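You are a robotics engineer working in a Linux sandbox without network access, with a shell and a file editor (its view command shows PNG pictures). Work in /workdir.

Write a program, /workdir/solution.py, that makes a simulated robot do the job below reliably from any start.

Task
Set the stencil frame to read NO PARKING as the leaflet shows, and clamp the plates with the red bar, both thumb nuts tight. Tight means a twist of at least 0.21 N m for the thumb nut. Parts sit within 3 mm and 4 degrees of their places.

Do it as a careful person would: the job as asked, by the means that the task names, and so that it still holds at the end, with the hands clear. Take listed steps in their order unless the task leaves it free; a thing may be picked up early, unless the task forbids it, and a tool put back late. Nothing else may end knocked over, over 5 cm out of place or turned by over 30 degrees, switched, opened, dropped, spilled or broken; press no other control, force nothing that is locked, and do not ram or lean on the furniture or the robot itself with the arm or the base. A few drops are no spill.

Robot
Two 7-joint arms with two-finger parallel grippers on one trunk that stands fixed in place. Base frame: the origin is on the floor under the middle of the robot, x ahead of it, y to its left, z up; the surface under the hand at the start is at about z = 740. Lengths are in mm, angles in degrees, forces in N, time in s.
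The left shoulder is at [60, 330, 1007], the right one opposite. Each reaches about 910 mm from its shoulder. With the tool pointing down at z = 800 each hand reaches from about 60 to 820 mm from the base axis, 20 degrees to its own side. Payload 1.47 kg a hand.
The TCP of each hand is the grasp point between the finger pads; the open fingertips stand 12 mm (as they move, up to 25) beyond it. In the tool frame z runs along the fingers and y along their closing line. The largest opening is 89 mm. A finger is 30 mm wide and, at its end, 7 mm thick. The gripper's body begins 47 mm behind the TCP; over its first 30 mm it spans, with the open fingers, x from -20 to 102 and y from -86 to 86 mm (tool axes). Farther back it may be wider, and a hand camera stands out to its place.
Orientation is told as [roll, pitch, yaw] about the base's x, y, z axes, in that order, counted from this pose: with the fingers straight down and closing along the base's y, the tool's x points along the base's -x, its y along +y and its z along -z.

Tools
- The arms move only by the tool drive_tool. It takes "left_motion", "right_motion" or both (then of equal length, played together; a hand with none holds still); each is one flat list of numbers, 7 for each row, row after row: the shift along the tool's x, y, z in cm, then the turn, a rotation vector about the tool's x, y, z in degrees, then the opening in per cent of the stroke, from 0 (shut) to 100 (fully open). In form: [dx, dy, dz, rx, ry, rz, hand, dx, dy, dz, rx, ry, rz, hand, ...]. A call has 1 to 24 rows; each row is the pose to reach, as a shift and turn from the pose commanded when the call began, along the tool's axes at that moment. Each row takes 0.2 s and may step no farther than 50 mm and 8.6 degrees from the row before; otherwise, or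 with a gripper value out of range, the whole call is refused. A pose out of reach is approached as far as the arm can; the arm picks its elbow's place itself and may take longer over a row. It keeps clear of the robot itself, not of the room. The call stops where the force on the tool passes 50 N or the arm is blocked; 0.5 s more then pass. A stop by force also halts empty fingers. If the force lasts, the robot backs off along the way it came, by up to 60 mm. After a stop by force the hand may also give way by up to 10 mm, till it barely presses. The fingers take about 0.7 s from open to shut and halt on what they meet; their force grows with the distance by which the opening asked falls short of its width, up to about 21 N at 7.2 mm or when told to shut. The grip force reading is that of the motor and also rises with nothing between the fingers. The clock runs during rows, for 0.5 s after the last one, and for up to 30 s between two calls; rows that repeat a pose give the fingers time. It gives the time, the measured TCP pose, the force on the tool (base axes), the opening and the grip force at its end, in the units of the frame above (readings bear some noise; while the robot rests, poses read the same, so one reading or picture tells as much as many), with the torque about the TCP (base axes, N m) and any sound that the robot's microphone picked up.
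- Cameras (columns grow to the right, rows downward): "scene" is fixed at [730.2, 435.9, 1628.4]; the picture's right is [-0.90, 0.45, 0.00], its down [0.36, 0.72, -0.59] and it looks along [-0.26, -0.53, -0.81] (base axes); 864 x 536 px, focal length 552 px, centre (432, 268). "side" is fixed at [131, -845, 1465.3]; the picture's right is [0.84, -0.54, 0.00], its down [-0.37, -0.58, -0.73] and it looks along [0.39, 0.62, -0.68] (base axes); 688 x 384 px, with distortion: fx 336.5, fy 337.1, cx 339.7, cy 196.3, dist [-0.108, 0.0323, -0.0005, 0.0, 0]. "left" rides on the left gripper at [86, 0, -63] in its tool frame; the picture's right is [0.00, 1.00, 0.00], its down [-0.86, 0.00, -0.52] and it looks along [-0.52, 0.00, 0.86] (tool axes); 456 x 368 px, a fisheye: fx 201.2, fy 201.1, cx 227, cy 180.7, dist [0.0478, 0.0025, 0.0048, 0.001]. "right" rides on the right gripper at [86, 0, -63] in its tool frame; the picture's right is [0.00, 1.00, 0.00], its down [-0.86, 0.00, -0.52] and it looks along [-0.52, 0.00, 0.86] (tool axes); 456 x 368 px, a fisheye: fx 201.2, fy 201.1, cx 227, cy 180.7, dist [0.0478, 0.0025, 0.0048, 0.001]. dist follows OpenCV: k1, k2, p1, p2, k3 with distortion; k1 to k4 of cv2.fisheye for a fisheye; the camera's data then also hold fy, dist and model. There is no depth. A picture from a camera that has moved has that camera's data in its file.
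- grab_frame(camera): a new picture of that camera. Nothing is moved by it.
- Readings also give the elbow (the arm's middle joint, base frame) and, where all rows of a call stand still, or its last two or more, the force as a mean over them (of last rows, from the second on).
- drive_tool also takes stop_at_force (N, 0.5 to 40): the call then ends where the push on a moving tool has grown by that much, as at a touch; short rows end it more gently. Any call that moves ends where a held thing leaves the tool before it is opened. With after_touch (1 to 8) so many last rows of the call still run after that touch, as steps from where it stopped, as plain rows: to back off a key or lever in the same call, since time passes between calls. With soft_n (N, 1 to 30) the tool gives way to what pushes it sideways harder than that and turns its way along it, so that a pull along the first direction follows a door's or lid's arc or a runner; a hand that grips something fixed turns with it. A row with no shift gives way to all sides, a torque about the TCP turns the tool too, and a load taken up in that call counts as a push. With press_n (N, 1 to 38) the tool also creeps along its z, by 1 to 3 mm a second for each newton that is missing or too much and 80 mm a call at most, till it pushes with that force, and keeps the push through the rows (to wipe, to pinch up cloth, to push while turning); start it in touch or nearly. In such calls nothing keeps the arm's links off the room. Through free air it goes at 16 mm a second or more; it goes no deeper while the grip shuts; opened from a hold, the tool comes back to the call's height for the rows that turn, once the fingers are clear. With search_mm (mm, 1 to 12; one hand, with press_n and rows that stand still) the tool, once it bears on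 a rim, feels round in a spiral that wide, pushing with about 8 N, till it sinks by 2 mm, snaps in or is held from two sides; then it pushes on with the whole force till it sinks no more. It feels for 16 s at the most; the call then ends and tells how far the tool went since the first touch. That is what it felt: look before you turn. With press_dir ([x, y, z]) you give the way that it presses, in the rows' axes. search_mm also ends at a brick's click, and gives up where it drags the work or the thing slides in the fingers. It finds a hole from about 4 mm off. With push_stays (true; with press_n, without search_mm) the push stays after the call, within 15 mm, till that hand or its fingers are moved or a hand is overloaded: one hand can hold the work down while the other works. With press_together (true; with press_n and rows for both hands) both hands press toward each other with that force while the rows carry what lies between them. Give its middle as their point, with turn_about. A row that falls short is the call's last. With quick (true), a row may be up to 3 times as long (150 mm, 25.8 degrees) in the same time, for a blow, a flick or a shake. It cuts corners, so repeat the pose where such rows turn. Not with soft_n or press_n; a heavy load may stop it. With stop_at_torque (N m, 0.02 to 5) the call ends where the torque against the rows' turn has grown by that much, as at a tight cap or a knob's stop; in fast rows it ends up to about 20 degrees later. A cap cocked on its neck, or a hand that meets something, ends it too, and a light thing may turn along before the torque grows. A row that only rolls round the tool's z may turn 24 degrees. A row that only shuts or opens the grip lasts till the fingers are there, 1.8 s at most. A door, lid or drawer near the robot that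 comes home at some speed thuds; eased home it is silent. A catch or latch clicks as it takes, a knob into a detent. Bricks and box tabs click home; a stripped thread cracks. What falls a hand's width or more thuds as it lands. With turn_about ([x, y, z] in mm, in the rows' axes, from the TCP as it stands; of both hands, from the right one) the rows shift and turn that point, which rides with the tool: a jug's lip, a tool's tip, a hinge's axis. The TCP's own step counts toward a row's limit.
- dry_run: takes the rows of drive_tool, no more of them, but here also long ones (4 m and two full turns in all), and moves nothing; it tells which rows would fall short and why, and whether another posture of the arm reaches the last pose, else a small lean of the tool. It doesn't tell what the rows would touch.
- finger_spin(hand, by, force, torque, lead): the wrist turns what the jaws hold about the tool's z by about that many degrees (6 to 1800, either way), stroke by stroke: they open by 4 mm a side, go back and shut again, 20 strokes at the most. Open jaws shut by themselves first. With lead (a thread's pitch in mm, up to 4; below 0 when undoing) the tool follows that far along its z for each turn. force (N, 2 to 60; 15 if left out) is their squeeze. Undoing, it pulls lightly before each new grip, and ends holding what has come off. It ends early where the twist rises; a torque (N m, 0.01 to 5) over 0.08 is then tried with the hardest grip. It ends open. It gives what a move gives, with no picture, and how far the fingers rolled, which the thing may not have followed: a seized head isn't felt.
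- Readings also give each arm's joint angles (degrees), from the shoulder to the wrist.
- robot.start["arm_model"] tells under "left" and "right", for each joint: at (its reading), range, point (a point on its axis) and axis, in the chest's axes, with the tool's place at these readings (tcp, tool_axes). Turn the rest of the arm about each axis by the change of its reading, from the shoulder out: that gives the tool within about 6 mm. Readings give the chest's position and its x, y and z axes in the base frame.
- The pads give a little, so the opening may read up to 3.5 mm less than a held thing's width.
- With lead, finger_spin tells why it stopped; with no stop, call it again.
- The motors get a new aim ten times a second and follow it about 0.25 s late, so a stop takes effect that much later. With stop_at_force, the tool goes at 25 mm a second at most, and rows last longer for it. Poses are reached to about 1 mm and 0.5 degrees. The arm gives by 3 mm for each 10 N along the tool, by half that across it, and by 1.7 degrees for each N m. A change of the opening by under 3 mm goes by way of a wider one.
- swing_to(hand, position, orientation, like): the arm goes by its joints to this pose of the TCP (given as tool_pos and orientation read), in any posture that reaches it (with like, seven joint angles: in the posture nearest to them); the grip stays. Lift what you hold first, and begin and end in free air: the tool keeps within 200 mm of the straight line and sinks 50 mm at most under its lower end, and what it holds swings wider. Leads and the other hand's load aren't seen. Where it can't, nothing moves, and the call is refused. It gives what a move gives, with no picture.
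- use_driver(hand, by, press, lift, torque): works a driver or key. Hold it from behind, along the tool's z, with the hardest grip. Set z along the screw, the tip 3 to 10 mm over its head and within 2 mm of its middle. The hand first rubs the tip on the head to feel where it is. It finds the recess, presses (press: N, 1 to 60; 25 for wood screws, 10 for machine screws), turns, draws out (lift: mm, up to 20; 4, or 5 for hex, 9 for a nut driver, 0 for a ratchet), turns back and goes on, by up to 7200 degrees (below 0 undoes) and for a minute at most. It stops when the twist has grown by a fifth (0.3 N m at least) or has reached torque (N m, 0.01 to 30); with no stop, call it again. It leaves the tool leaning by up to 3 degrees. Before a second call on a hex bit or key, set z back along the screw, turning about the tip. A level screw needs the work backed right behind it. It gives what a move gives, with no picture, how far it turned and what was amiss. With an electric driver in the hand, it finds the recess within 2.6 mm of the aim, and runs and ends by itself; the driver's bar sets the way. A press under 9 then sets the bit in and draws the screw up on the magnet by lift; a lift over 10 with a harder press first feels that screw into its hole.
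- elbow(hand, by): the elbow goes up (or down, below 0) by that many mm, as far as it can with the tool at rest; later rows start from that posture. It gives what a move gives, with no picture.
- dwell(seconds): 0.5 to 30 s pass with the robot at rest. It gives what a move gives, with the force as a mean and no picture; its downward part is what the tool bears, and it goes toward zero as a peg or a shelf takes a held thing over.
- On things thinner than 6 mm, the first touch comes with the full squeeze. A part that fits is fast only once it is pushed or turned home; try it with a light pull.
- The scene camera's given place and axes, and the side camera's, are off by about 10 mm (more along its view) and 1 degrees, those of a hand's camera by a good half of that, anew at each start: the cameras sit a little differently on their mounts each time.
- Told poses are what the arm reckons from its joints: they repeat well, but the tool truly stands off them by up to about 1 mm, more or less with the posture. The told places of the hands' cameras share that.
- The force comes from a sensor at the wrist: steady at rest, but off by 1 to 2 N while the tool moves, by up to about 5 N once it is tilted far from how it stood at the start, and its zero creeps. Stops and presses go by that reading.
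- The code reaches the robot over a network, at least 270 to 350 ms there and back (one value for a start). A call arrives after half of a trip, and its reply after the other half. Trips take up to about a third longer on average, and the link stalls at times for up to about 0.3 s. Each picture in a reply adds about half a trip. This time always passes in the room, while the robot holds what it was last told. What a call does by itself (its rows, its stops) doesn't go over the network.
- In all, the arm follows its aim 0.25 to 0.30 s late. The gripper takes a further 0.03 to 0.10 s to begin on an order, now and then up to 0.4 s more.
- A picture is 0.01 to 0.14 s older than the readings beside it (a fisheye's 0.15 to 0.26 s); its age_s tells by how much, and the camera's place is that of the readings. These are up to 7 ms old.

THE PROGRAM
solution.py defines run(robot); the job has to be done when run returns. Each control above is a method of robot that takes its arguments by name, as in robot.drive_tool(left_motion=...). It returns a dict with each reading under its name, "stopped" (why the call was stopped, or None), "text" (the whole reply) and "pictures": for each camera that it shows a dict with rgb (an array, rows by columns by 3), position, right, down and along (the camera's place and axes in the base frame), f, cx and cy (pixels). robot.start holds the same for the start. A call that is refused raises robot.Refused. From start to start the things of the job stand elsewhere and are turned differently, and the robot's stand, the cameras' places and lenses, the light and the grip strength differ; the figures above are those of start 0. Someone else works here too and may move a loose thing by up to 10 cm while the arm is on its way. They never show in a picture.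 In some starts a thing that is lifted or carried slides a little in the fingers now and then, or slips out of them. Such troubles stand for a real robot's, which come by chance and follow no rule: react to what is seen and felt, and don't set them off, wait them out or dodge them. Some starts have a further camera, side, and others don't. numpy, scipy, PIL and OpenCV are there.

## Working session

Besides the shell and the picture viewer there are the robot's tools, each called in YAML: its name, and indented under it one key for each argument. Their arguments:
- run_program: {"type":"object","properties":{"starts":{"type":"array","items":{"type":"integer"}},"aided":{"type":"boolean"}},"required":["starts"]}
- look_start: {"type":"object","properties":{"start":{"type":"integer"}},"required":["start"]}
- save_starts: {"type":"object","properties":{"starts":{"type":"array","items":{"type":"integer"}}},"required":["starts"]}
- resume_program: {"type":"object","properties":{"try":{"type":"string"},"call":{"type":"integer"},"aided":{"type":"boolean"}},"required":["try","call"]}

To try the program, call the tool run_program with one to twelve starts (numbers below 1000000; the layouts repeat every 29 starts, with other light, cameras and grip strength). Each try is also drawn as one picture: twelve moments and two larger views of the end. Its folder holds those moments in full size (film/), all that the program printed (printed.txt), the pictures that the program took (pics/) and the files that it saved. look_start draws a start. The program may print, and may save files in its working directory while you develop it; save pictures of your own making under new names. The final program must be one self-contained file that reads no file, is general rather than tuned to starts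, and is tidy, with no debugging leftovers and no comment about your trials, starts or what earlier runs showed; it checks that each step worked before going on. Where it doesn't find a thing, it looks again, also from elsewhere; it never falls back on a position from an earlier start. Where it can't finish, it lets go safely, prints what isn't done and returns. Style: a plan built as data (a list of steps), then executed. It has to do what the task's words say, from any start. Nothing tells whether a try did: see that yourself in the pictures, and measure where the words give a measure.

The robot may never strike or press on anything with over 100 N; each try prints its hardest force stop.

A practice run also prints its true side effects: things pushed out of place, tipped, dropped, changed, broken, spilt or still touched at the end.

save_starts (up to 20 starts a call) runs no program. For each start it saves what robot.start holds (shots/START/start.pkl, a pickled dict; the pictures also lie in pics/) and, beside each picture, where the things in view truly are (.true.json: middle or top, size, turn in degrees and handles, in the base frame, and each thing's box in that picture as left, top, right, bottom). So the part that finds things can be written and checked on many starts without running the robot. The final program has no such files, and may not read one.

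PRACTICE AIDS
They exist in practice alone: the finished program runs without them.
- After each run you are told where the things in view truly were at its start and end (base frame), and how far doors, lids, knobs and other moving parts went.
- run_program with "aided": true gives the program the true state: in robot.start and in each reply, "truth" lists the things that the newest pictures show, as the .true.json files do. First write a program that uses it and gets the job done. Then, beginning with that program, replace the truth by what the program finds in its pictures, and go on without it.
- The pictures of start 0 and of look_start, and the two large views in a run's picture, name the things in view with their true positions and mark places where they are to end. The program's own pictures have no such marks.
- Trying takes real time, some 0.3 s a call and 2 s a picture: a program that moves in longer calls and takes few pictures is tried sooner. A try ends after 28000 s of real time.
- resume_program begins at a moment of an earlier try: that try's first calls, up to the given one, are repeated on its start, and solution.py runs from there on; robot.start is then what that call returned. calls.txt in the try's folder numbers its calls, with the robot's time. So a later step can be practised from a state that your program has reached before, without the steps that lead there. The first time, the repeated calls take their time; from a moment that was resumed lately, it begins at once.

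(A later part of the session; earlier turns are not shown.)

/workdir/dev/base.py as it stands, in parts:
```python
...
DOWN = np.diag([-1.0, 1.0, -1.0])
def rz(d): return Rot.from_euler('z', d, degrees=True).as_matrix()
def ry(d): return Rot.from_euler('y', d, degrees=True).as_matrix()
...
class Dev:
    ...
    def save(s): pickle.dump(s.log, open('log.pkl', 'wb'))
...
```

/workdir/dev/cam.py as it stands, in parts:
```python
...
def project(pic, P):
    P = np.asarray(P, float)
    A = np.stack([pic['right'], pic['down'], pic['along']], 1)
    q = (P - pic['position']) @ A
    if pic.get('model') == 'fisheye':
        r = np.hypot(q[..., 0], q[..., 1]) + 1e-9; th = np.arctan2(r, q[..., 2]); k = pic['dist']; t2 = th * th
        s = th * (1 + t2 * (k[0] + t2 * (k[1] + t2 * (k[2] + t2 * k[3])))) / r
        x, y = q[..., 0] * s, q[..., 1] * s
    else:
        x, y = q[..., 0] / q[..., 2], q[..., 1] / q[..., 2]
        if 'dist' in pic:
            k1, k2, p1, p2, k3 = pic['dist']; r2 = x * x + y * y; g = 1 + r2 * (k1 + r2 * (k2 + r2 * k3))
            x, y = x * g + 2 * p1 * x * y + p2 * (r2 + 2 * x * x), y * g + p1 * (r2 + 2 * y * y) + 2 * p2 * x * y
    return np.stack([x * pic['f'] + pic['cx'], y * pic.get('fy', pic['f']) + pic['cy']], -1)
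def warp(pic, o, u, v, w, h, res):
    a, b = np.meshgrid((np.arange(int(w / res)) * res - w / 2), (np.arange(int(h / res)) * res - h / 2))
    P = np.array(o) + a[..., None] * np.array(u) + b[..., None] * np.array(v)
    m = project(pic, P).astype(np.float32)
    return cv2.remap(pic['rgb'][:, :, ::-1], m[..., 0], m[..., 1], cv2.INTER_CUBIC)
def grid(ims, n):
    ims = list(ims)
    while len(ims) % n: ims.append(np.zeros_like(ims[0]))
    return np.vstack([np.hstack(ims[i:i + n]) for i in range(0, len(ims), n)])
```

View /workdir/v/b.png

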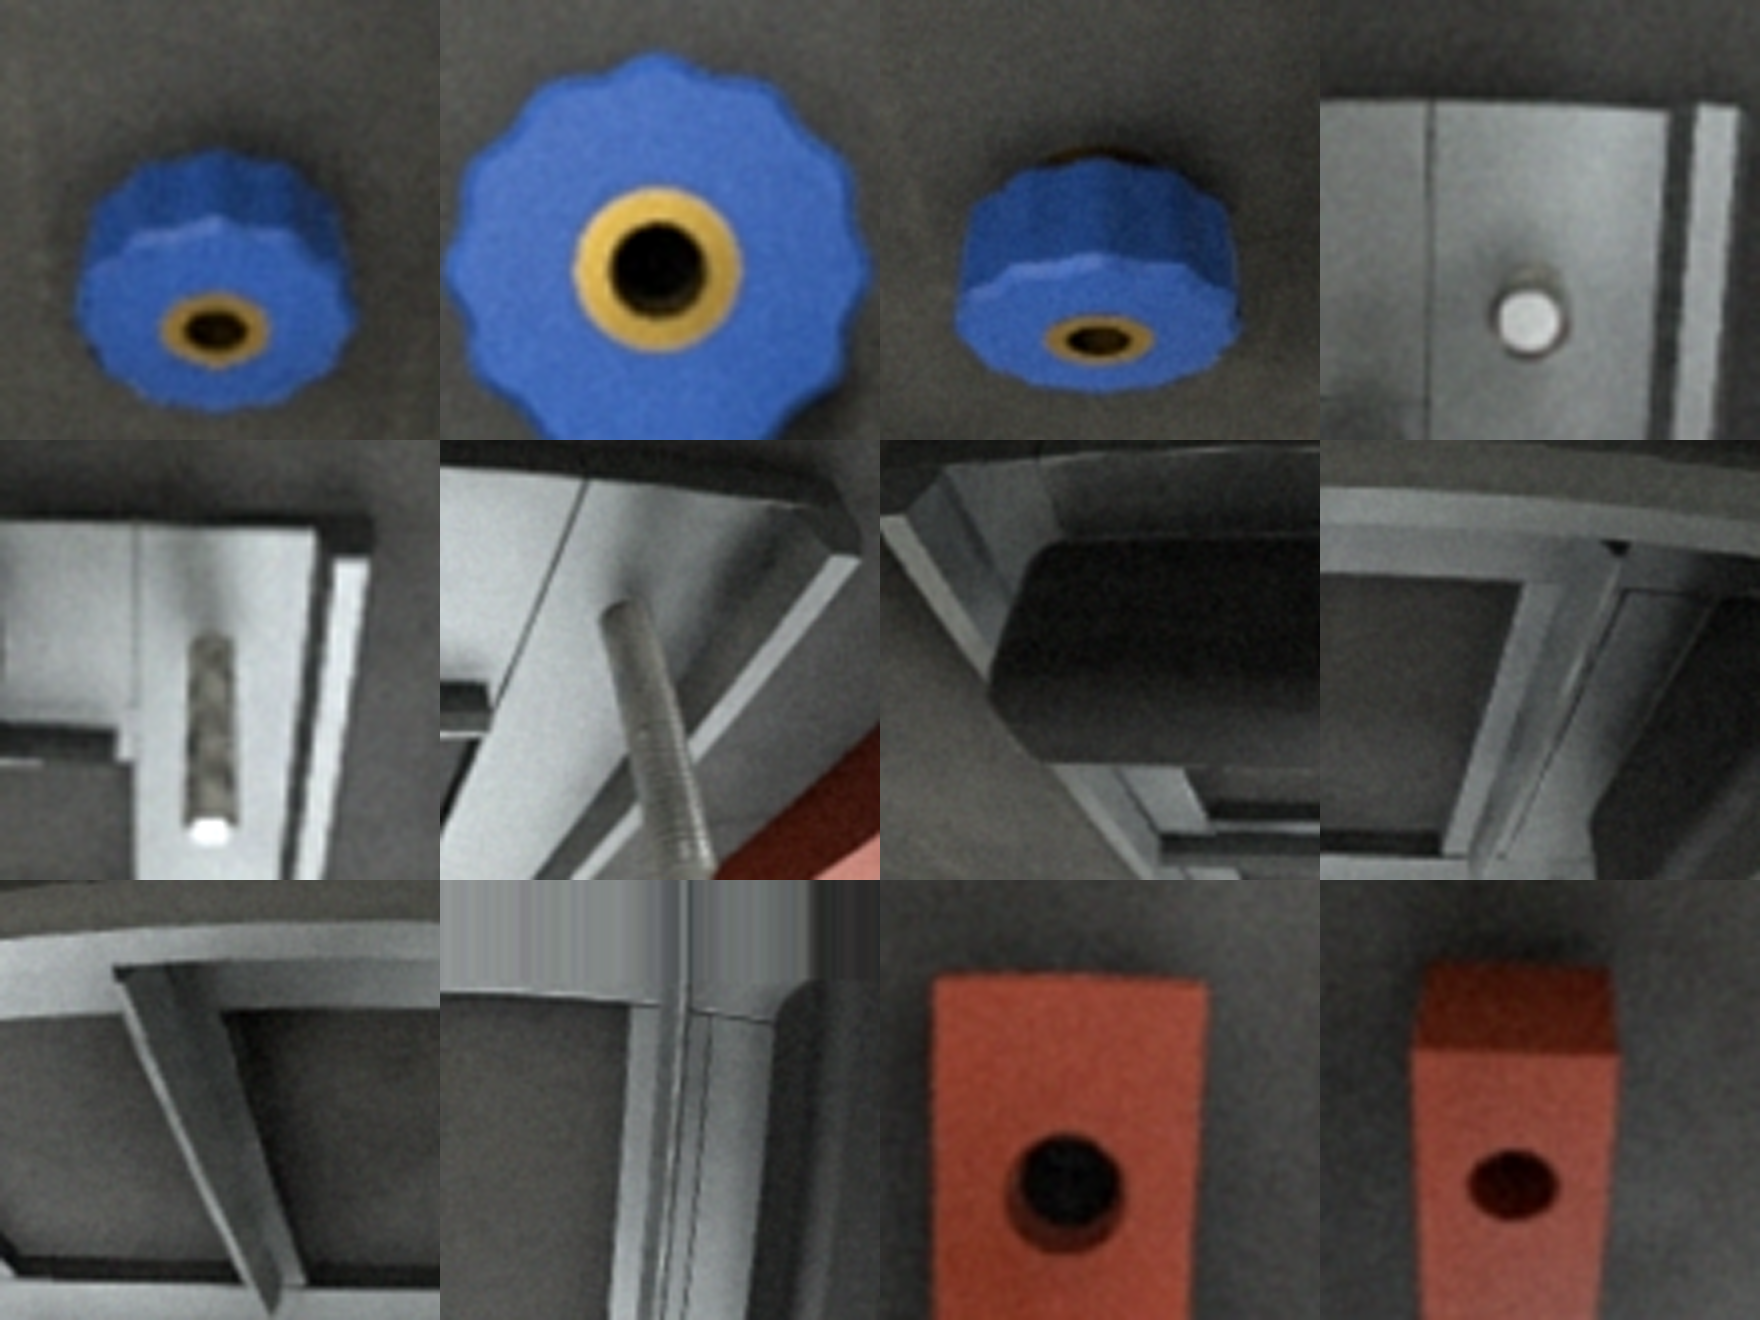

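```bash
cd /workdir && cat > dev/meas.py <<'EOF'
import sys; sys.path.insert(0,'dev')
from cam import *; from base import *
from scipy.optimize import least_squares
from scipy.ndimage import map_coordinates, gaussian_filter1d
import json
L=pickle.load(open('runs/005_start0/log.pkl','rb'))
L=[e for i,e in enumerate(L) if not e['tag'].startswith('op')]
T=json.load(open('shots/0/pics/000_scene.true.json'))['things']
objs=[t for t in T if 'plate' in t['name'] or 'frame' in t['name'] or 'bar' in t['name']]
dims=dict(pw=23.5,pl=45.,pz=1.5,pside=0.7,tw=19.5,tz=20.,ty=45.,pitch=51.,ww=19.,wy0=-25.,wy1=36.,fz=3.,lipy=53.,lipy1=53.,lipz=10.,fl=289.,bw=9.,bl=286.,bz=16.,hx=274.,hr=4.,lipin=49.)
names=list(dims)
def seg(a,b,o,n,ch,tag):
    t=np.linspace(0.12,0.88,n)[:,None]; a=np.array(a,float); b=np.array(b,float)
    return (a+(b-a)*t, np.tile((b-a)/np.linalg.norm(b-a),(n,1)), np.tile(np.array(o,float),(n,1)), [ch]*n,[tag]*n)
def model(o,D,c):
    S=[]
    if 'plate' in o['name']:
        w,l=D['pw'],D['pl']
        for sx in (-1,1):
            vis=c[0]*sx>23.5; z=D['pside'] if vis else D['pz']
            S.append(seg([sx*w,-l,z],[sx*w,15,z],[sx,0,0],8,0,'side%d'%vis))
        vis=c[1]<-45; z=D['pside'] if vis else D['pz']
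        S.append(seg([-w,-l,z],[w,-l,z],[0,-1,0],6,0,'foot%d'%vis))
        if c[1]<30: S.append(seg([-D['tw'],D['ty'],D['tz']],[D['tw'],D['ty'],D['tz']],[0,1,0],6,0,'tabtop'))
    elif 'frame' in o['name']:
        z=D['fz']
        for k in range(10):
            x=(k-4.5)*D['pitch']; w=D['ww']
            S.append(seg([x-w,D['wy0'],z],[x+w,D['wy0'],z],[0,1,0],4,1,'w0%d'%(c[1]>-25)))
            S.append(seg([x-w,D['wy1'],z],[x+w,D['wy1'],z],[0,-1,0],4,1,'w1%d'%(c[1]<36)))
            for sx in (-1,1):
                if (c[0]-(k-4.5)*51-sx*19)*sx<0.5*c[2]:
                    S.append(seg([x+sx*w,D['wy0'],z],[x+sx*w,D['wy1'],z],[-sx,0,0],4,1,'wx%d'%((c[0]-(k-4.5)*51-sx*19)*sx<0)))
        S.append(seg([-350,-D['lipy'],D['lipz']],[350,-D['lipy'],D['lipz']],[0,-1,0],40,1,'lip0%d'%(c[1]<-53)))
        S.append(seg([-350,-D['lipin'],D['lipz']],[350,-D['lipin'],D['lipz']],[0,1,0],40,1,'lipin'))
        S.append(seg([-350,D['lipy1'],D['lipz']],[350,D['lipy1'],D['lipz']],[0,1,0],40,1,'lip1%d'%(c[1]>53)))
        for sx in (-1,1): S.append(seg([sx*D['fl'],-45,z],[sx*D['fl'],-10,z],[sx,0,0],6,1,'end%d'%(c[0]*sx>289)))
    else:
        z=D['bz']
        for s in (-1,1):
            if c[1]*s<9: S.append(seg([-350,s*D['bw'],z],[350,s*D['bw'],z],[0,s,0],40,2,'bar'))
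            if c[0]*s<286: S.append(seg([s*D['bl'],-9,z],[s*D['bl'],9,z],[s,0,0],5,2,'barend'))
            a=np.arange(12)*np.pi/6; u=np.stack([np.cos(a),np.sin(a),0*a],1)
            if abs(c[0]-s*274)<100: S.append((np.array([s*D['hx'],0,z])+D['hr']*u,np.cross(u,[0,0,1]),-u,[2]*12,['hole']*12))
    if not S: return None
    return [np.concatenate([s[i] for s in S]) for i in range(5)]
nv,no=len(L),len(objs)
x0=np.r_[np.zeros(12),[dims[k] for k in names],np.array([[*o['centre'][:2],o['yaw']] for o in objs]).ravel(),np.zeros(6*nv)]
io=12+len(names); iv=io+3*no
def cam(x,i):
    p=dict(L[i]['pic']); m=x[:6] if L[i]['cam']=='right' else x[6:12]; v=x[iv+6*i:iv+6*i+6]
    A=np.stack([p['right'],p['down'],p['along']],1)
    p['position']=p['position']+A@m[:3]+v[:3]
    A=Rot.from_rotvec(v[3:],degrees=True).as_matrix()@A@Rot.from_rotvec(m[3:],degrees=True).as_matrix()
    p['right'],p['down'],p['along']=A.T; return p
def opose(x,j):
    a=x[io+3*j:io+3*j+3]; return np.array([a[0],a[1],740.]),rz(a[2])
def chans(p):
    f=p['rgb'].astype(np.float32); return [(f[...,0]+f[...,1])/2-f[...,2],f[...,1:].mean(2),f[...,0]-f[...,1]]
CH=[chans(e['pic']) for e in L]
def measure(x,w):
    M=[]; D=dict(zip(names,x[12:io]))
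    for i in range(nv):
        p=cam(x,i)
        for j,o in enumerate(objs):
            t,R=opose(x,j); c=R.T@(p['position']-t); m=model(o,D,c)
            if m is None: continue
            P=m[0]@R.T+t; q=project(p,P); tg=project(p,P+0.1*m[1]@R.T)-q; ou=project(p,P+0.1*m[2]@R.T)-q
            n=tg[:,::-1]*[1,-1]; n/=np.linalg.norm(n,axis=1)[:,None]; n*=np.sign((n*ou).sum(1))[:,None]
            d=P-p['position']; ok=(np.hypot(q[:,0]-227,q[:,1]-181)<215)&(q[:,1]>8)&((q[:,1]<228)|((abs(q[:,0]-227)<65)&(q[:,1]<330)))&(np.linalg.norm(d,axis=1)<330)&(-d[:,2]/np.linalg.norm(d,axis=1)>0.55)
            if ok.sum()<3: continue
            s=np.arange(-w-2,w+2.01,0.25); tt=n[:,::-1]*[1,-1]
            prof=np.zeros((len(P),len(s)))
            for ch in set(m[3]):
                k=m[3]==ch
                for a in (-1.5,-0.5,0.5,1.5):
                    g=q[k,None]+s[None,:,None]*n[k,None]+a*tt[k,None]
                    prof[k]+=map_coordinates(CH[i][ch],[g[...,1],g[...,0]],order=1)/4
            gr=-gaussian_filter1d(prof,2.5,axis=1,order=1)*4
            b=np.argmax(gr[:,8:-8],1)+8; r=np.arange(len(P)); g0,g1,g2=gr[r,b-1],gr[r,b],gr[r,b+1]
            ok&=(g1>6)&(g1>=g0)&(g1>=g2)
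            off=s[b]+0.25*0.5*(g0-g2)/np.minimum(g0-2*g1+g2,-1e-6)
            if ok.sum()>=3: M.append((i,j,c,ok,(q+off[:,None]*n)[ok],n[ok],m[4][ok]))
    return M
sig=np.r_[np.tile([8,8,8,1,1,1],2),np.full(len(names),3.),np.tile([.3,.3,.3],no),np.tile([.5,.5,.5,.05,.05,.05],nv)]
def one(x,m,p=None):
    i,j,c,ok,q,n,_=m; t,R=opose(x,j)
    P=model(objs[j],dict(zip(names,x[12:io])),c)[0][ok]@R.T+t
    return ((project(cam(x,i),P)-q)*n).sum(1)
def used(o):
    return [12+names.index(k) for k in (names[:7] if 'plate' in o['name'] else names[7:16]+['lipin'] if 'frame' in o['name'] else names[16:21])]
if __name__=='__main__':
    x=x0.copy()
    for it,w in enumerate([10,8,5,4,3,2,2,1.5,1.5]):
        M=measure(x,w)
        if it<2: M=[m for m in M if 'frame' not in objs[m[1]]['name']]
        rows=[]
        for m in M:
            i,j=m[:2]; r=one(x,m); b=0 if L[i]['cam']=='right' else 6
            idx=list(range(b,b+6))+used(objs[j])+list(range(io+3*j,io+3*j+3))+list(range(iv+6*i,iv+6*i+6))
            J=[]
            for k in idx:
                y=x.copy(); y[k]+=1e-3; J.append((one(y,m)-r)/1e-3)
            rows.append((idx,np.array(J).T,r))
        dx=np.zeros_like(x)
        for sub in range(6):
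            H=np.diag(1/sig**2); g=(x-x0)/sig**2
            for idx,J,r in rows:
                W=1/(1+((r+J@dx[idx])/max(0.3,w/(2+sub)))**2)/0.4**2
                H[np.ix_(idx,idx)]+=J.T@(J*W[:,None]); g[idx]+=J.T@(W*r)
            dx=-np.linalg.solve(H,g)
        x+=dx
        r=np.concatenate([one(x,m) for m in M]); print(w,len(r),np.median(abs(r)))
    sd=np.sqrt(np.diag(np.linalg.inv(H)))
    np.set_printoptions(precision=2,suppress=True,linewidth=170)
    print(x[:12],sd[:12]); print({k:(round(x[12+i],2).item(),round(sd[12+i],2).item()) for i,k in enumerate(names)})
    print((x-x0)[io:iv].reshape(-1,3).T); print(x[iv:].reshape(-1,6).std(0), x[iv:].reshape(-1,6).T[:3])
    tags=np.concatenate([m[6] for m in M])
    print([(str(t),int((tags==t).sum()),round(np.median(r[tags==t]),2).item(),round(np.median(abs(r[tags==t])),2).item()) for t in np.unique(tags)])
    np.save('v/x.npy',x)
EOF
time python3 dev/meas.py
```

```text
10 1470 0.12395383166835039
8 1519 0.07731165013281191
5 3149 0.08937375540284237
4 3241 0.08816408604010115
3 3240 0.08743859477527721
2 3237 0.08532457848608865
2 3234 0.08564206818179565
1.5 3235 0.08496456685995804
1.5 3235 0.08497221456319834
[ 0.38 -5.6   2.57 -0.2  -0.1  -0.2  -1.21  4.3  -7.04 -1.06 -0.1  -0.07] [0.12 0.32 0.46 0.03 0.02 0.02 0.17 0.34 0.49 0.04 0.03 0.03]
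{'pw': (23.6, 0.03), 'pl': (45.32, 0.12), 'pz': (2.04, 0.54), 'pside': (1.38, 0.54), 'tw': (19.51, 3.0), 'tz': (19.97, 0.58), 'ty': (44.56, 0.16), 'pitch': (50.91, 0.02), 'ww': (20.42, 0.02), 'wy0': (-24.31, 0.3), 'wy1': (35.89, 0.3), 'fz': (4.44, 0.54), 'lipy': (51.33, 0.31), 'lipy1': (51.11, 0.3), 'lipz': (10.83, 0.54), 'fl': (288.4, 0.1), 'bw': (9.03, 0.04), 'bl': (285.55, 0.12), 'bz': (15.61, 0.55), 'hx': (270.43, 0.11), 'hr': (3.97, 0.03), 'lipin': (47.64, 0.31)}
[[ 0.02 -0.17 -0.    0.04  0.53  0.13  0.31  0.06 -0.05  0.1   0.25  0.27]
 [-0.05 -0.44 -0.35  0.24 -0.53  0.6  -0.07 -0.13  0.06  0.18 -0.24 -0.29]
 [-0.1  -0.06 -0.38  0.03  0.04 -0.01 -0.15 -0.14  0.12  0.27  0.41  0.23]]
[0.16 0.26 0.19 0.01 0.01 0.02] [[-0.19 -0.21 -0.11  0.05 -0.36 -0.03  0.11  0.   -0.08 -0.13  0.27  0.   -0.05  0.1   0.   -0.32 -0.51 -0.    0.23 -0.03 -0.16 -0.1  -0.29 -0.07 -0.19 -0.07 -0.05
  -0.28  0.05 -0.25 -0.27 -0.03 -0.31 -0.05 -0.26 -0.25 -0.25]
 [ 0.13  0.18  0.04 -0.06 -0.51  0.05 -0.1  -0.17 -0.21 -0.08 -0.15 -0.27  0.   -0.11  0.    0.05 -0.   -0.06  0.12  0.17  0.16  0.02 -0.22 -0.14 -0.08 -0.02  0.36
   0.04  0.41  0.08  0.27  0.18  0.38  0.49  0.46  0.66  0.81]
 [ 0.01  0.25  0.12  0.23  0.28 -0.02  0.07 -0.22 -0.36  0.    0.09 -0.07 -0.07  0.08  0.   -0.18 -0.08 -0.05  0.13 -0.13  0.07  0.06  0.05  0.22 -0.39 -0.2  -0.28
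   0.26 -0.36  0.15 -0.18  0.17  0.33  0.02  0.13 -0.22  0.02]]
[('bar', 131, 0.01, 0.08), ('barend', 30, -0.02, 0.09), ('end0', 34, -0.07, 0.13), ('end1', 46, 0.04, 0.1), ('foot0', 204, 0.01, 0.08), ('foot1', 86, -0.03, 0.07), ('hole', 116, -0.04, 0.18), ('lip00', 185, -0.02, 0.09), ('lip01', 9, -0.01, 0.05), ('lip10', 127, -0.02, 0.03), ('lip11', 143, 0.01, 0.08), ('lipin', 196, -0.02, 0.08), ('side0', 486, -0.0, 0.07), ('side1', 329, 0.01, 0.08), ('tabtop', 172, -0.02, 0.1), ('w00', 46, -0.16, 0.16), ('w01', 200, 0.01, 0.09), ('w10', 144, -0.05, 0.08), ('w11', 136, 0.01, 0.08), ('wx0', 164, 0.01, 0.11), ('wx1', 251, -0.05, 0.14)]
real	0m11.230s
user	0m10.280s
sys	0m0.256s
```

```bash
cd /workdir && cat > dev/m2.py <<'EOF'
from meas import *
x=np.load('v/x.npy')
def gridlines(im,w,h,res,c=(0,0),step=5):
    im=np.clip(im*1.4,0,255).astype(np.uint8)
    for a in np.arange(np.ceil((c[0]-w/2)/step)*step,c[0]+w/2,step):
        for b in np.arange(np.ceil((c[1]-h/2)/step)*step,c[1]+h/2,step):
            cv2.circle(im,(round((a-c[0]+w/2)/res),round((c[1]-b+h/2)/res)),1,(0,255,0),-1)
        if a%10==0: cv2.putText(im,str(int(a)),(round((a-c[0]+w/2)/res)-8,12),0,0.4,(0,255,255))
    for b in np.arange(np.ceil((c[1]-h/2)/10)*10,c[1]+h/2,10): cv2.putText(im,str(int(b)),(0,round((c[1]-b+h/2)/res)+4),0,0.4,(0,255,255))
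    return im
def top(i,j,c,z,w=44,h=44,res=0.1):
    t,R=opose(x,j); return gridlines(warp(cam(x,i),t+R@[*c,z],R[:,0],-R[:,1],w,h,res),w,h,res,c)
def sidex(i,j,xx,c,w=44,h=44,res=0.1):
    t,R=opose(x,j); return gridlines(warp(cam(x,i),t+R@[xx,*c],R[:,1],-R[:,2],w,h,res),w,h,res,c)
def nut(i,z): return gridlines(warp(cam(x,i),[499,-520,740+z],[1,0,0],[0,-1,0],44,44,0.1),44,44,0.1)
ims=[top(15,0,(271,-35),36),top(16,0,(271,-35),36),top(33,0,(-271,-35),36),top(34,0,(-271,-35),36),
 top(20,0,(265,15),22,88,88,0.2),sidex(17,0,289,(-35,15)),top(0,2,(0,20),20,88,88,0.2),top(21,0,(51,0),4,110,110,0.25),
 nut(13,18),nut(12,18),nut(12,6),nut(14,6)]
cv2.imwrite('v/b.png',grid(ims,4))
ims=[]
for i,e in enumerate(L):
    if 'letter' in e['tag']:
        j=min(range(no),key=lambda j:np.linalg.norm(opose(x,j)[0][:2]-e['pic']['position'][:2]))
        ims.append(top(i,j,(0,5),1.5,44,60,0.125))
cv2.imwrite('v/a.png',grid(ims,5))
EOF
PYTHONPATH=dev python3 dev/m2.py
```

```text
Traceback (most recent call last):
  File "/workdir/dev/m2.py", line 1, in <module>
    from meas import *
  File "/workdir/dev/meas.py", line 2, in <module>
    from cam import *; from base import *
    ^^^^^^^^^^^^^^^^^
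  File "/workdir/dev/cam.py", line 1, in <module>
    import numpy as np, cv2, pickle
ModuleNotFoundError: No module named 'cv2'
```

View /workdir/v/b.png

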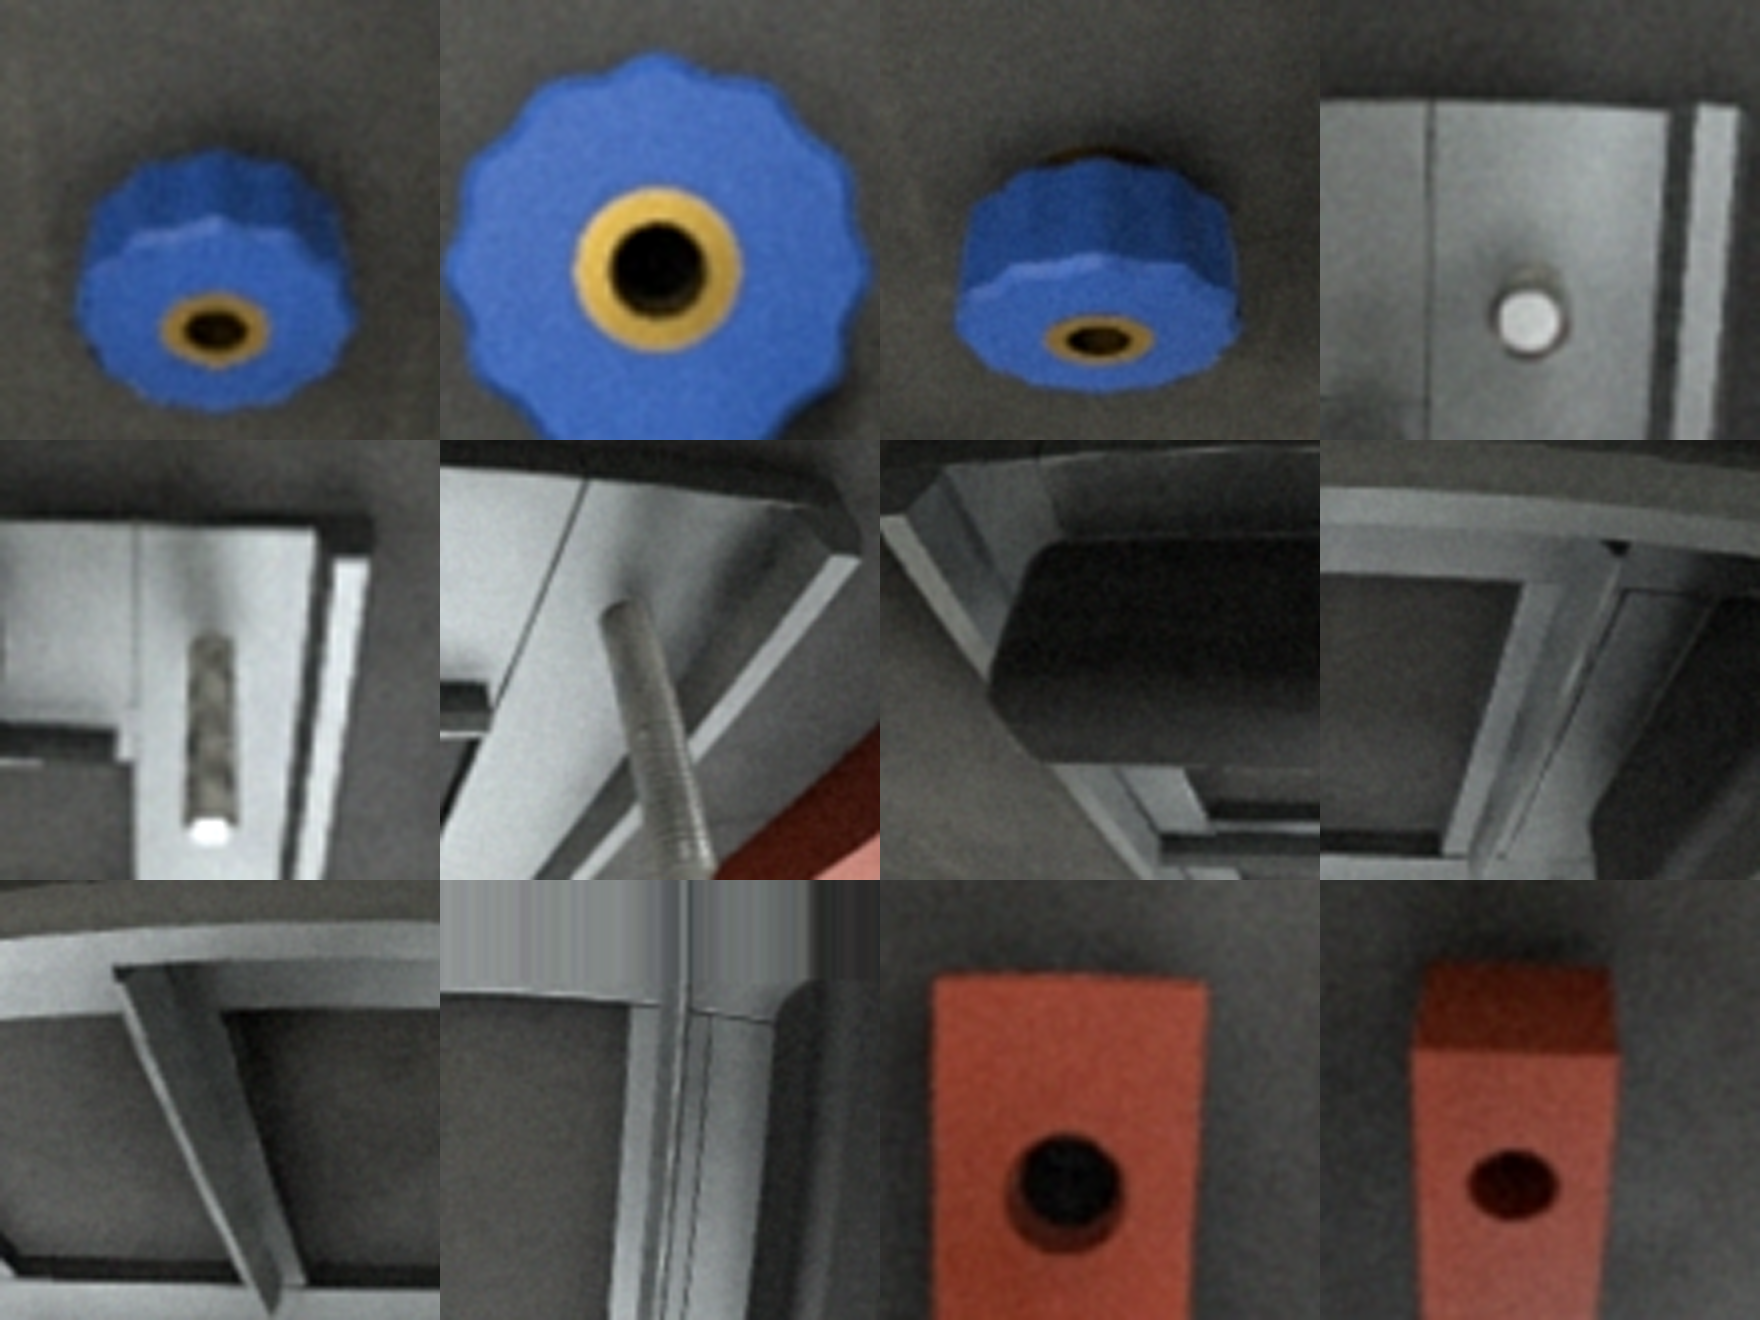

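View /workdir/v/a.png

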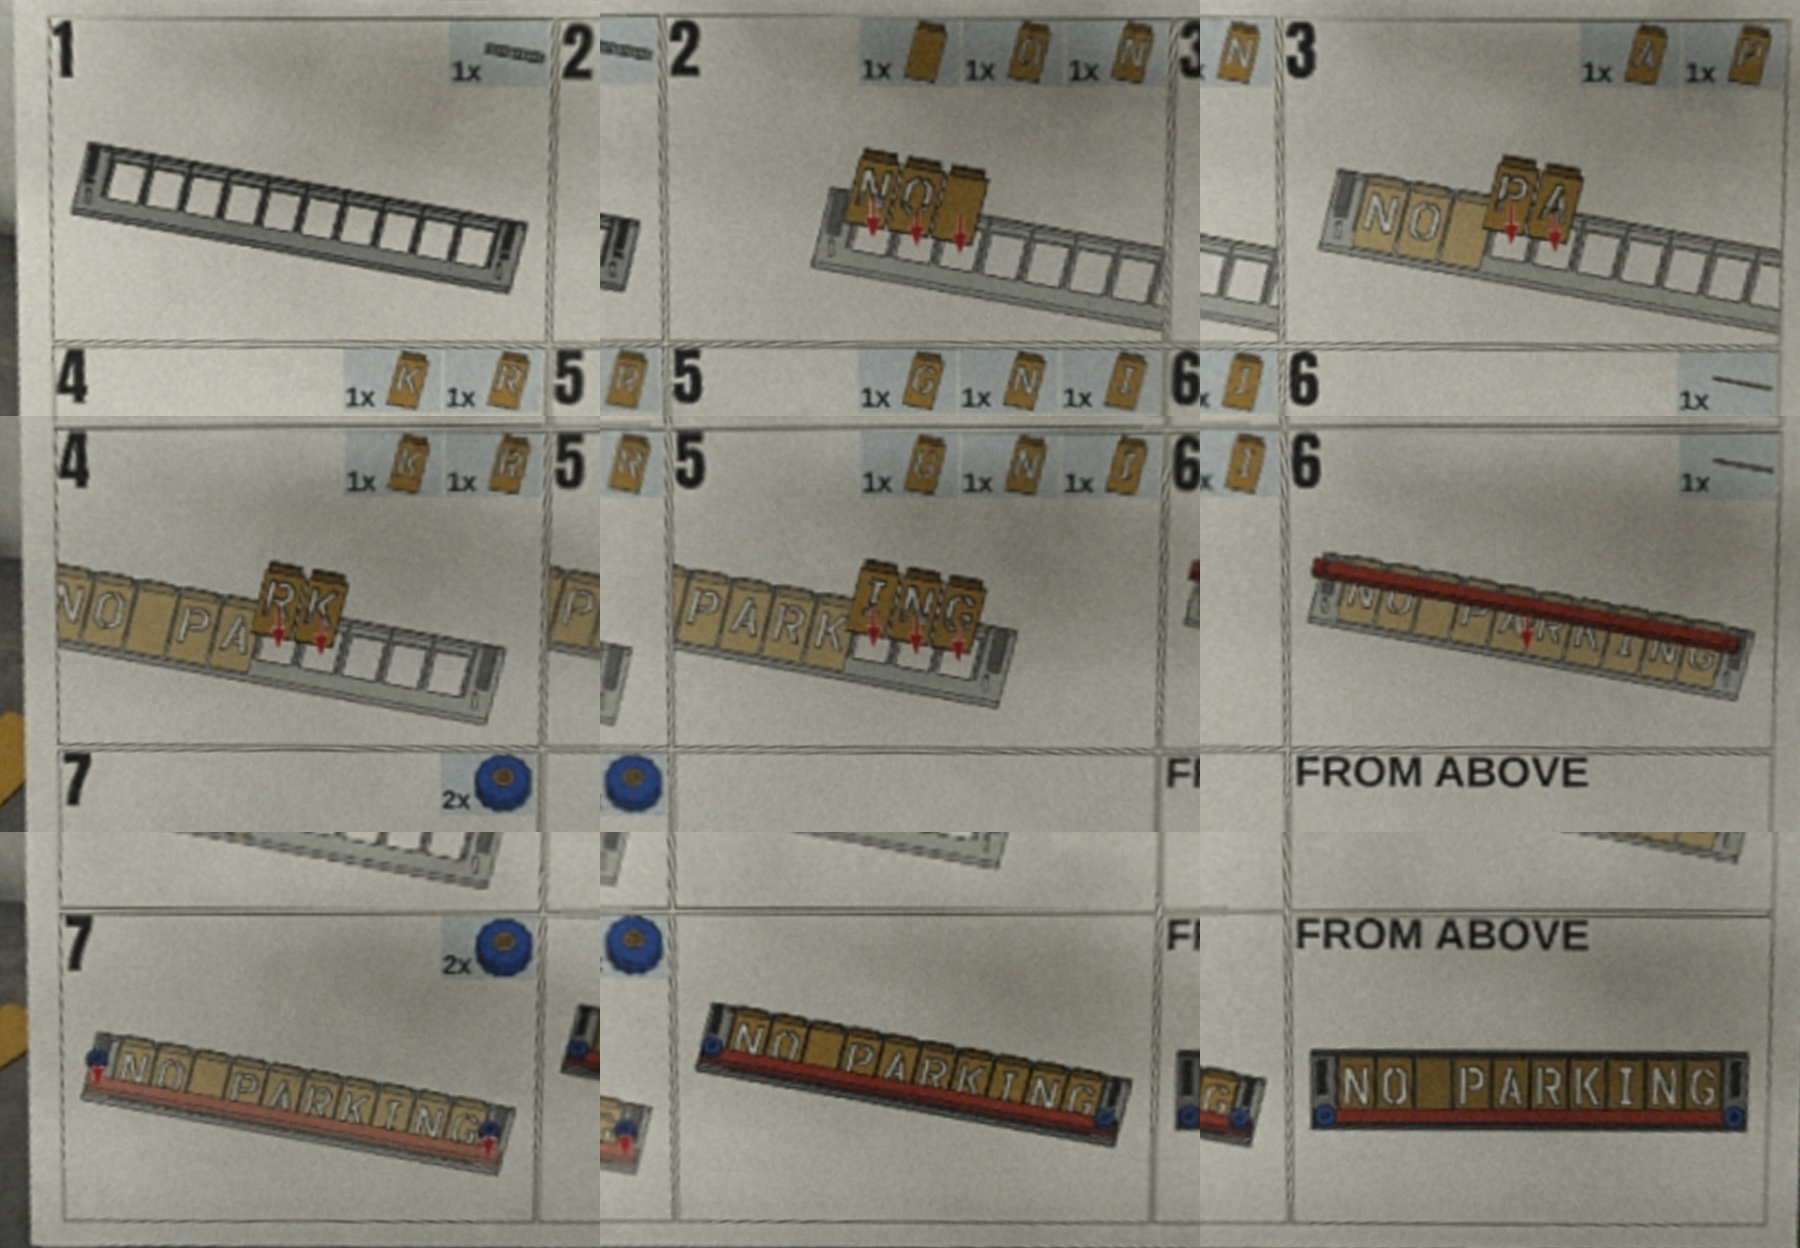

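```bash
cd /workdir && rm v/a.png v/b.png; python3 dev/m2.py; ls v
```

```text
a.png
b.png
m0.png
m1.png
m2.png
m3.png
s0_left.png
s0_right.png
s0_scene.png
s0_side.png
x.npy
```

View /workdir/v/b.png

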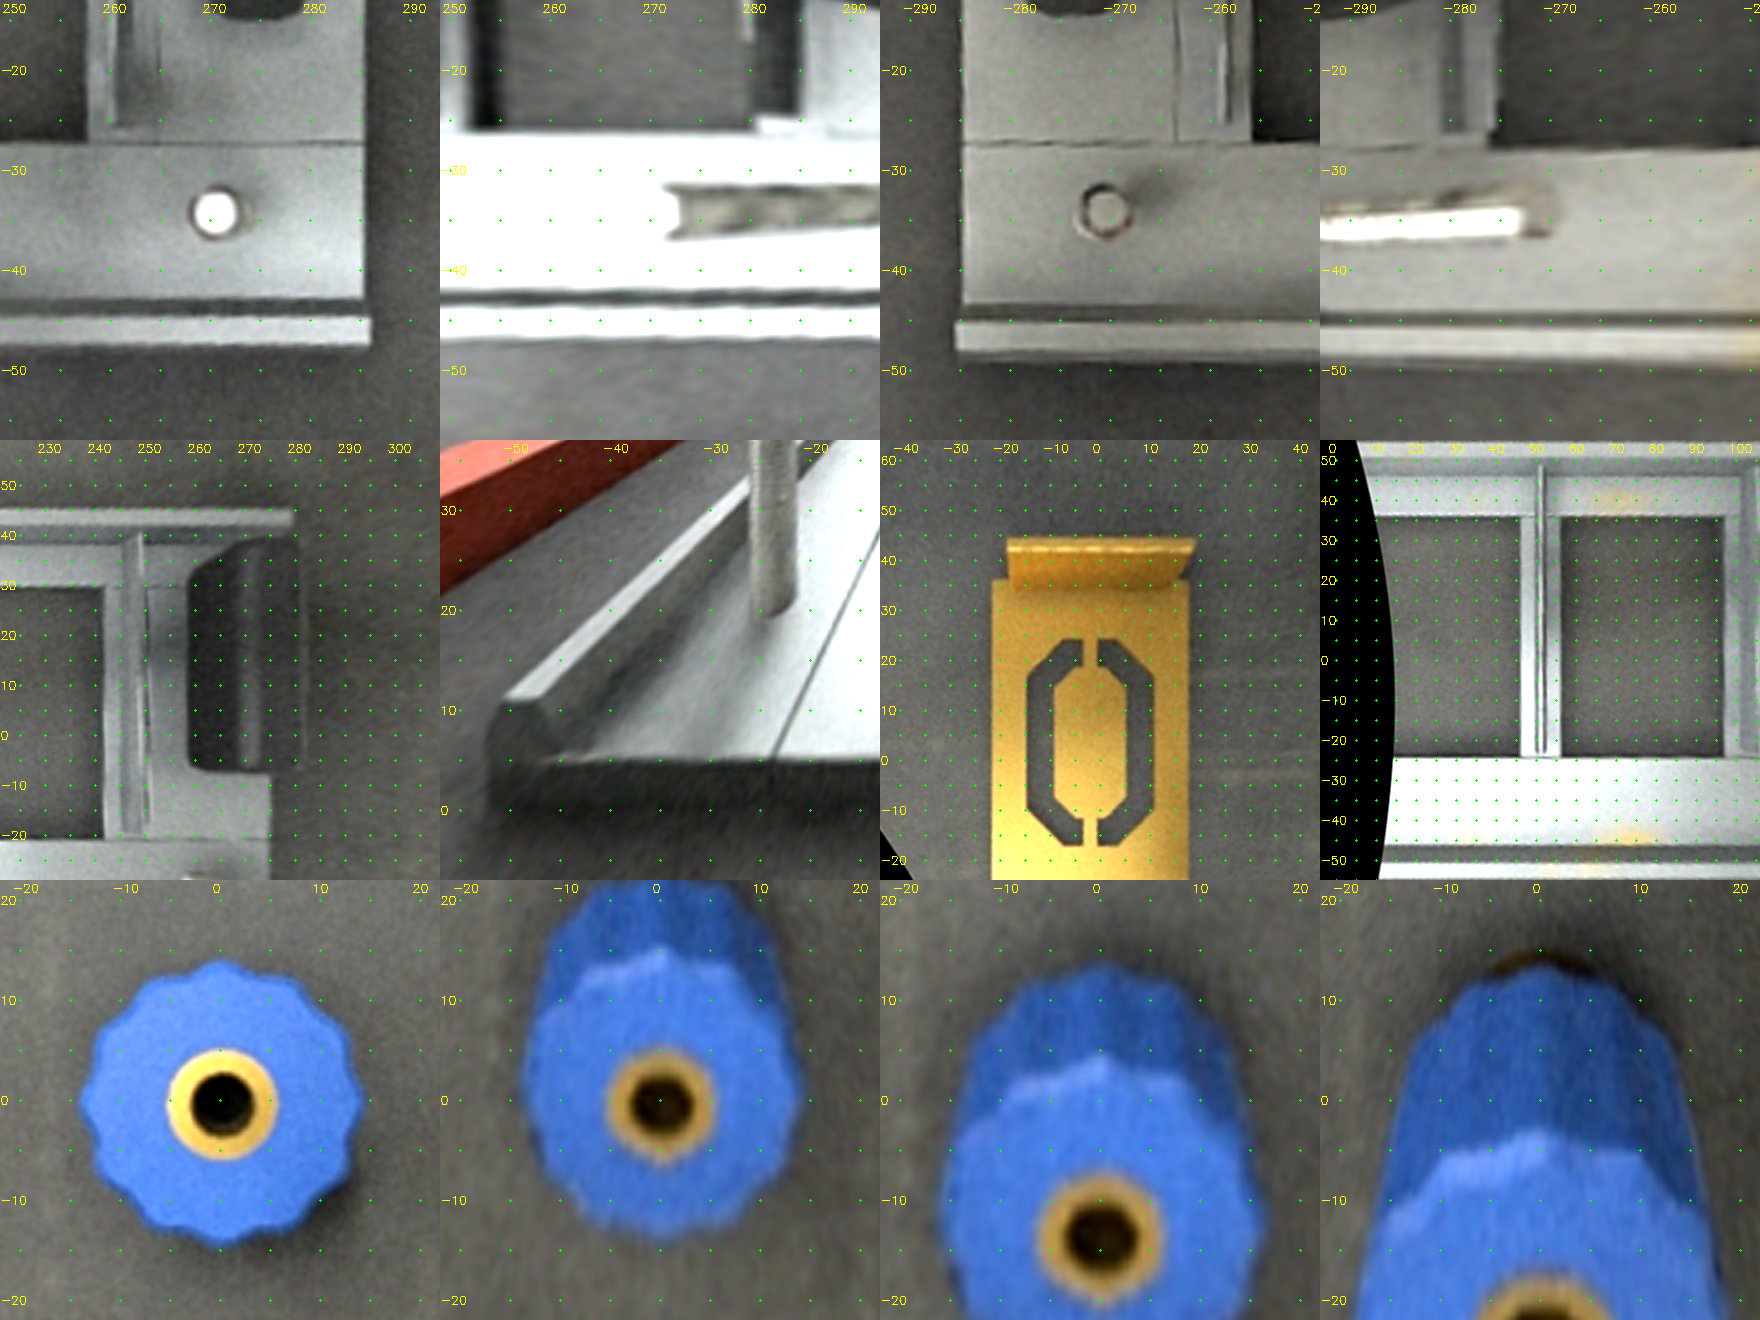

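View /workdir/v/a.png

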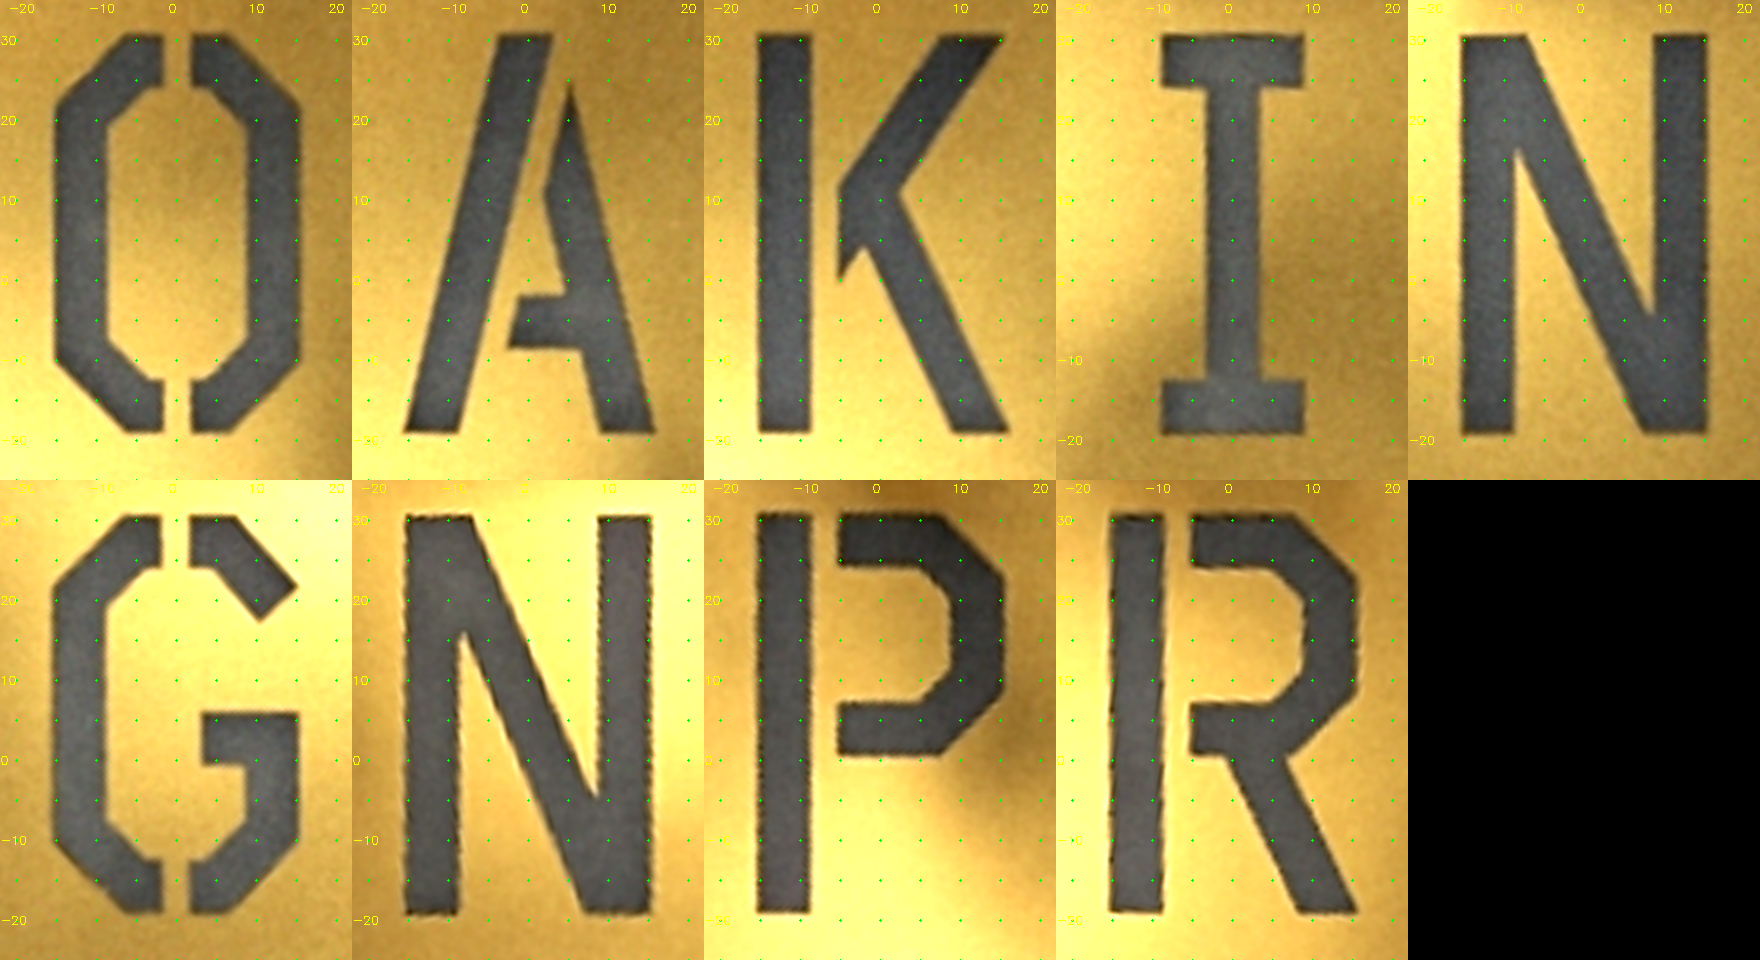

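```bash
cd /workdir && cat > dev/truth.py <<'EOF'
import json, glob
def truth(s):
    T={}
    for f in glob.glob(f'/workdir/shots/{s}/pics/*.true.json'):
        for t in json.load(open(f))['things']: T[(t['name'],tuple(t['centre']))]=t
    return list(T.values())
EOF
cat > dev/reach.py <<'EOF'
from base import *; from truth import truth
def stretch(h,p,R):
    S=np.array([60,330*h,1007.]); f=p-246.7*R[:,2]-S; a=f@R[:,2]; r=np.linalg.norm(f-a*R[:,2])
    return np.hypot(a,r-76)
for s in range(29):
    T=truth(s); F=[t for t in T if 'frame' in t['name']][0]
    out=[]
    for t in T:
        if 'plate' not in t['name']: continue
        ch=' ' if 'blank' in t['name'] else t['name'].split()[1].upper()
        best=[]
        for tilt in (0,5,10,15,20,25,30):
            b=(1e9,)
            for k in [i for i,c in enumerate('NO PARKING') if c==ch]:
                for h in (1,-1):
                    for sg in (1,-1):
                        G=ry(sg*tilt)@DOWN; g=np.array([0,43.5,14])-G[:,2]*20
                        a=stretch(h,np.array([*t['centre'][:2],740])+rz(t['yaw'])@g,rz(t['yaw'])@G)
                        c=stretch(h,np.array([*F['centre'][:2],744])+rz(F['yaw'])@(g+[(k-4.5)*51,0,0]),rz(F['yaw'])@G)
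                        b=min(b,(max(a,c),round(a),round(c)))
            best.append((tilt,*b[1:]))
            if b[0]<635: break
        if len(best)>1: out.append((ch,best[0],best[-1]))
    print(s,out)
EOF
python3 dev/reach.py
```

```text
0 []
1 []
2 [('O', (0, 614, 660), (10, 603, 627)), ('R', (0, 667, 530), (30, 641, 617)), ('N', (0, 675, 461), (15, 619, 488))]
3 []
4 []
5 [(' ', (0, 658, 567), (10, 623, 542)), ('R', (0, 564, 662), (10, 612, 631)), ('K', (0, 667, 480), (20, 628, 471)), ('N', (0, 681, 471), (15, 615, 475)), ('G', (0, 644, 473), (10, 629, 480))]
6 [('O', (0, 607, 662), (10, 599, 629)), ('R', (0, 679, 516), (15, 620, 482))]
7 []
8 []
9 []
10 [('N', (0, 658, 494), (30, 653, 468)), (' ', (0, 671, 534), (30, 651, 486)), ('A', (0, 689, 544), (15, 628, 578)), ('K', (0, 675, 505), (10, 635, 492)), ('G', (0, 678, 478), (30, 650, 488))]
11 [('O', (0, 682, 420), (15, 615, 411)), ('I', (0, 641, 496), (5, 630, 507)), ('G', (0, 639, 457), (5, 621, 451))]
12 []
13 []
14 [(' ', (0, 648, 469), (20, 633, 426))]
15 [('O', (0, 638, 634), (5, 632, 619)), ('K', (0, 671, 632), (15, 625, 591)), ('N', (0, 708, 475), (20, 633, 499))]
16 [('N', (0, 664, 470), (10, 627, 482)), ('O', (0, 563, 637), (5, 579, 621))]
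17 [('N', (0, 696, 518), (25, 633, 487)), (' ', (0, 647, 561), (5, 625, 550)), ('R', (0, 614, 648), (5, 624, 634)), ('K', (0, 657, 452), (15, 633, 438))]
18 []
19 [('O', (0, 612, 647), (5, 604, 631)), ('K', (0, 685, 611), (20, 634, 560)), ('G', (0, 678, 460), (20, 631, 453))]
20 []
21 []
22 [('K', (0, 694, 616), (30, 657, 540))]
23 []
24 []
25 [('A', (0, 641, 450), (5, 631, 441)), ('R', (0, 668, 614), (10, 623, 582))]
26 []
27 []
28 [(' ', (0, 645, 524), (10, 627, 501))]
```

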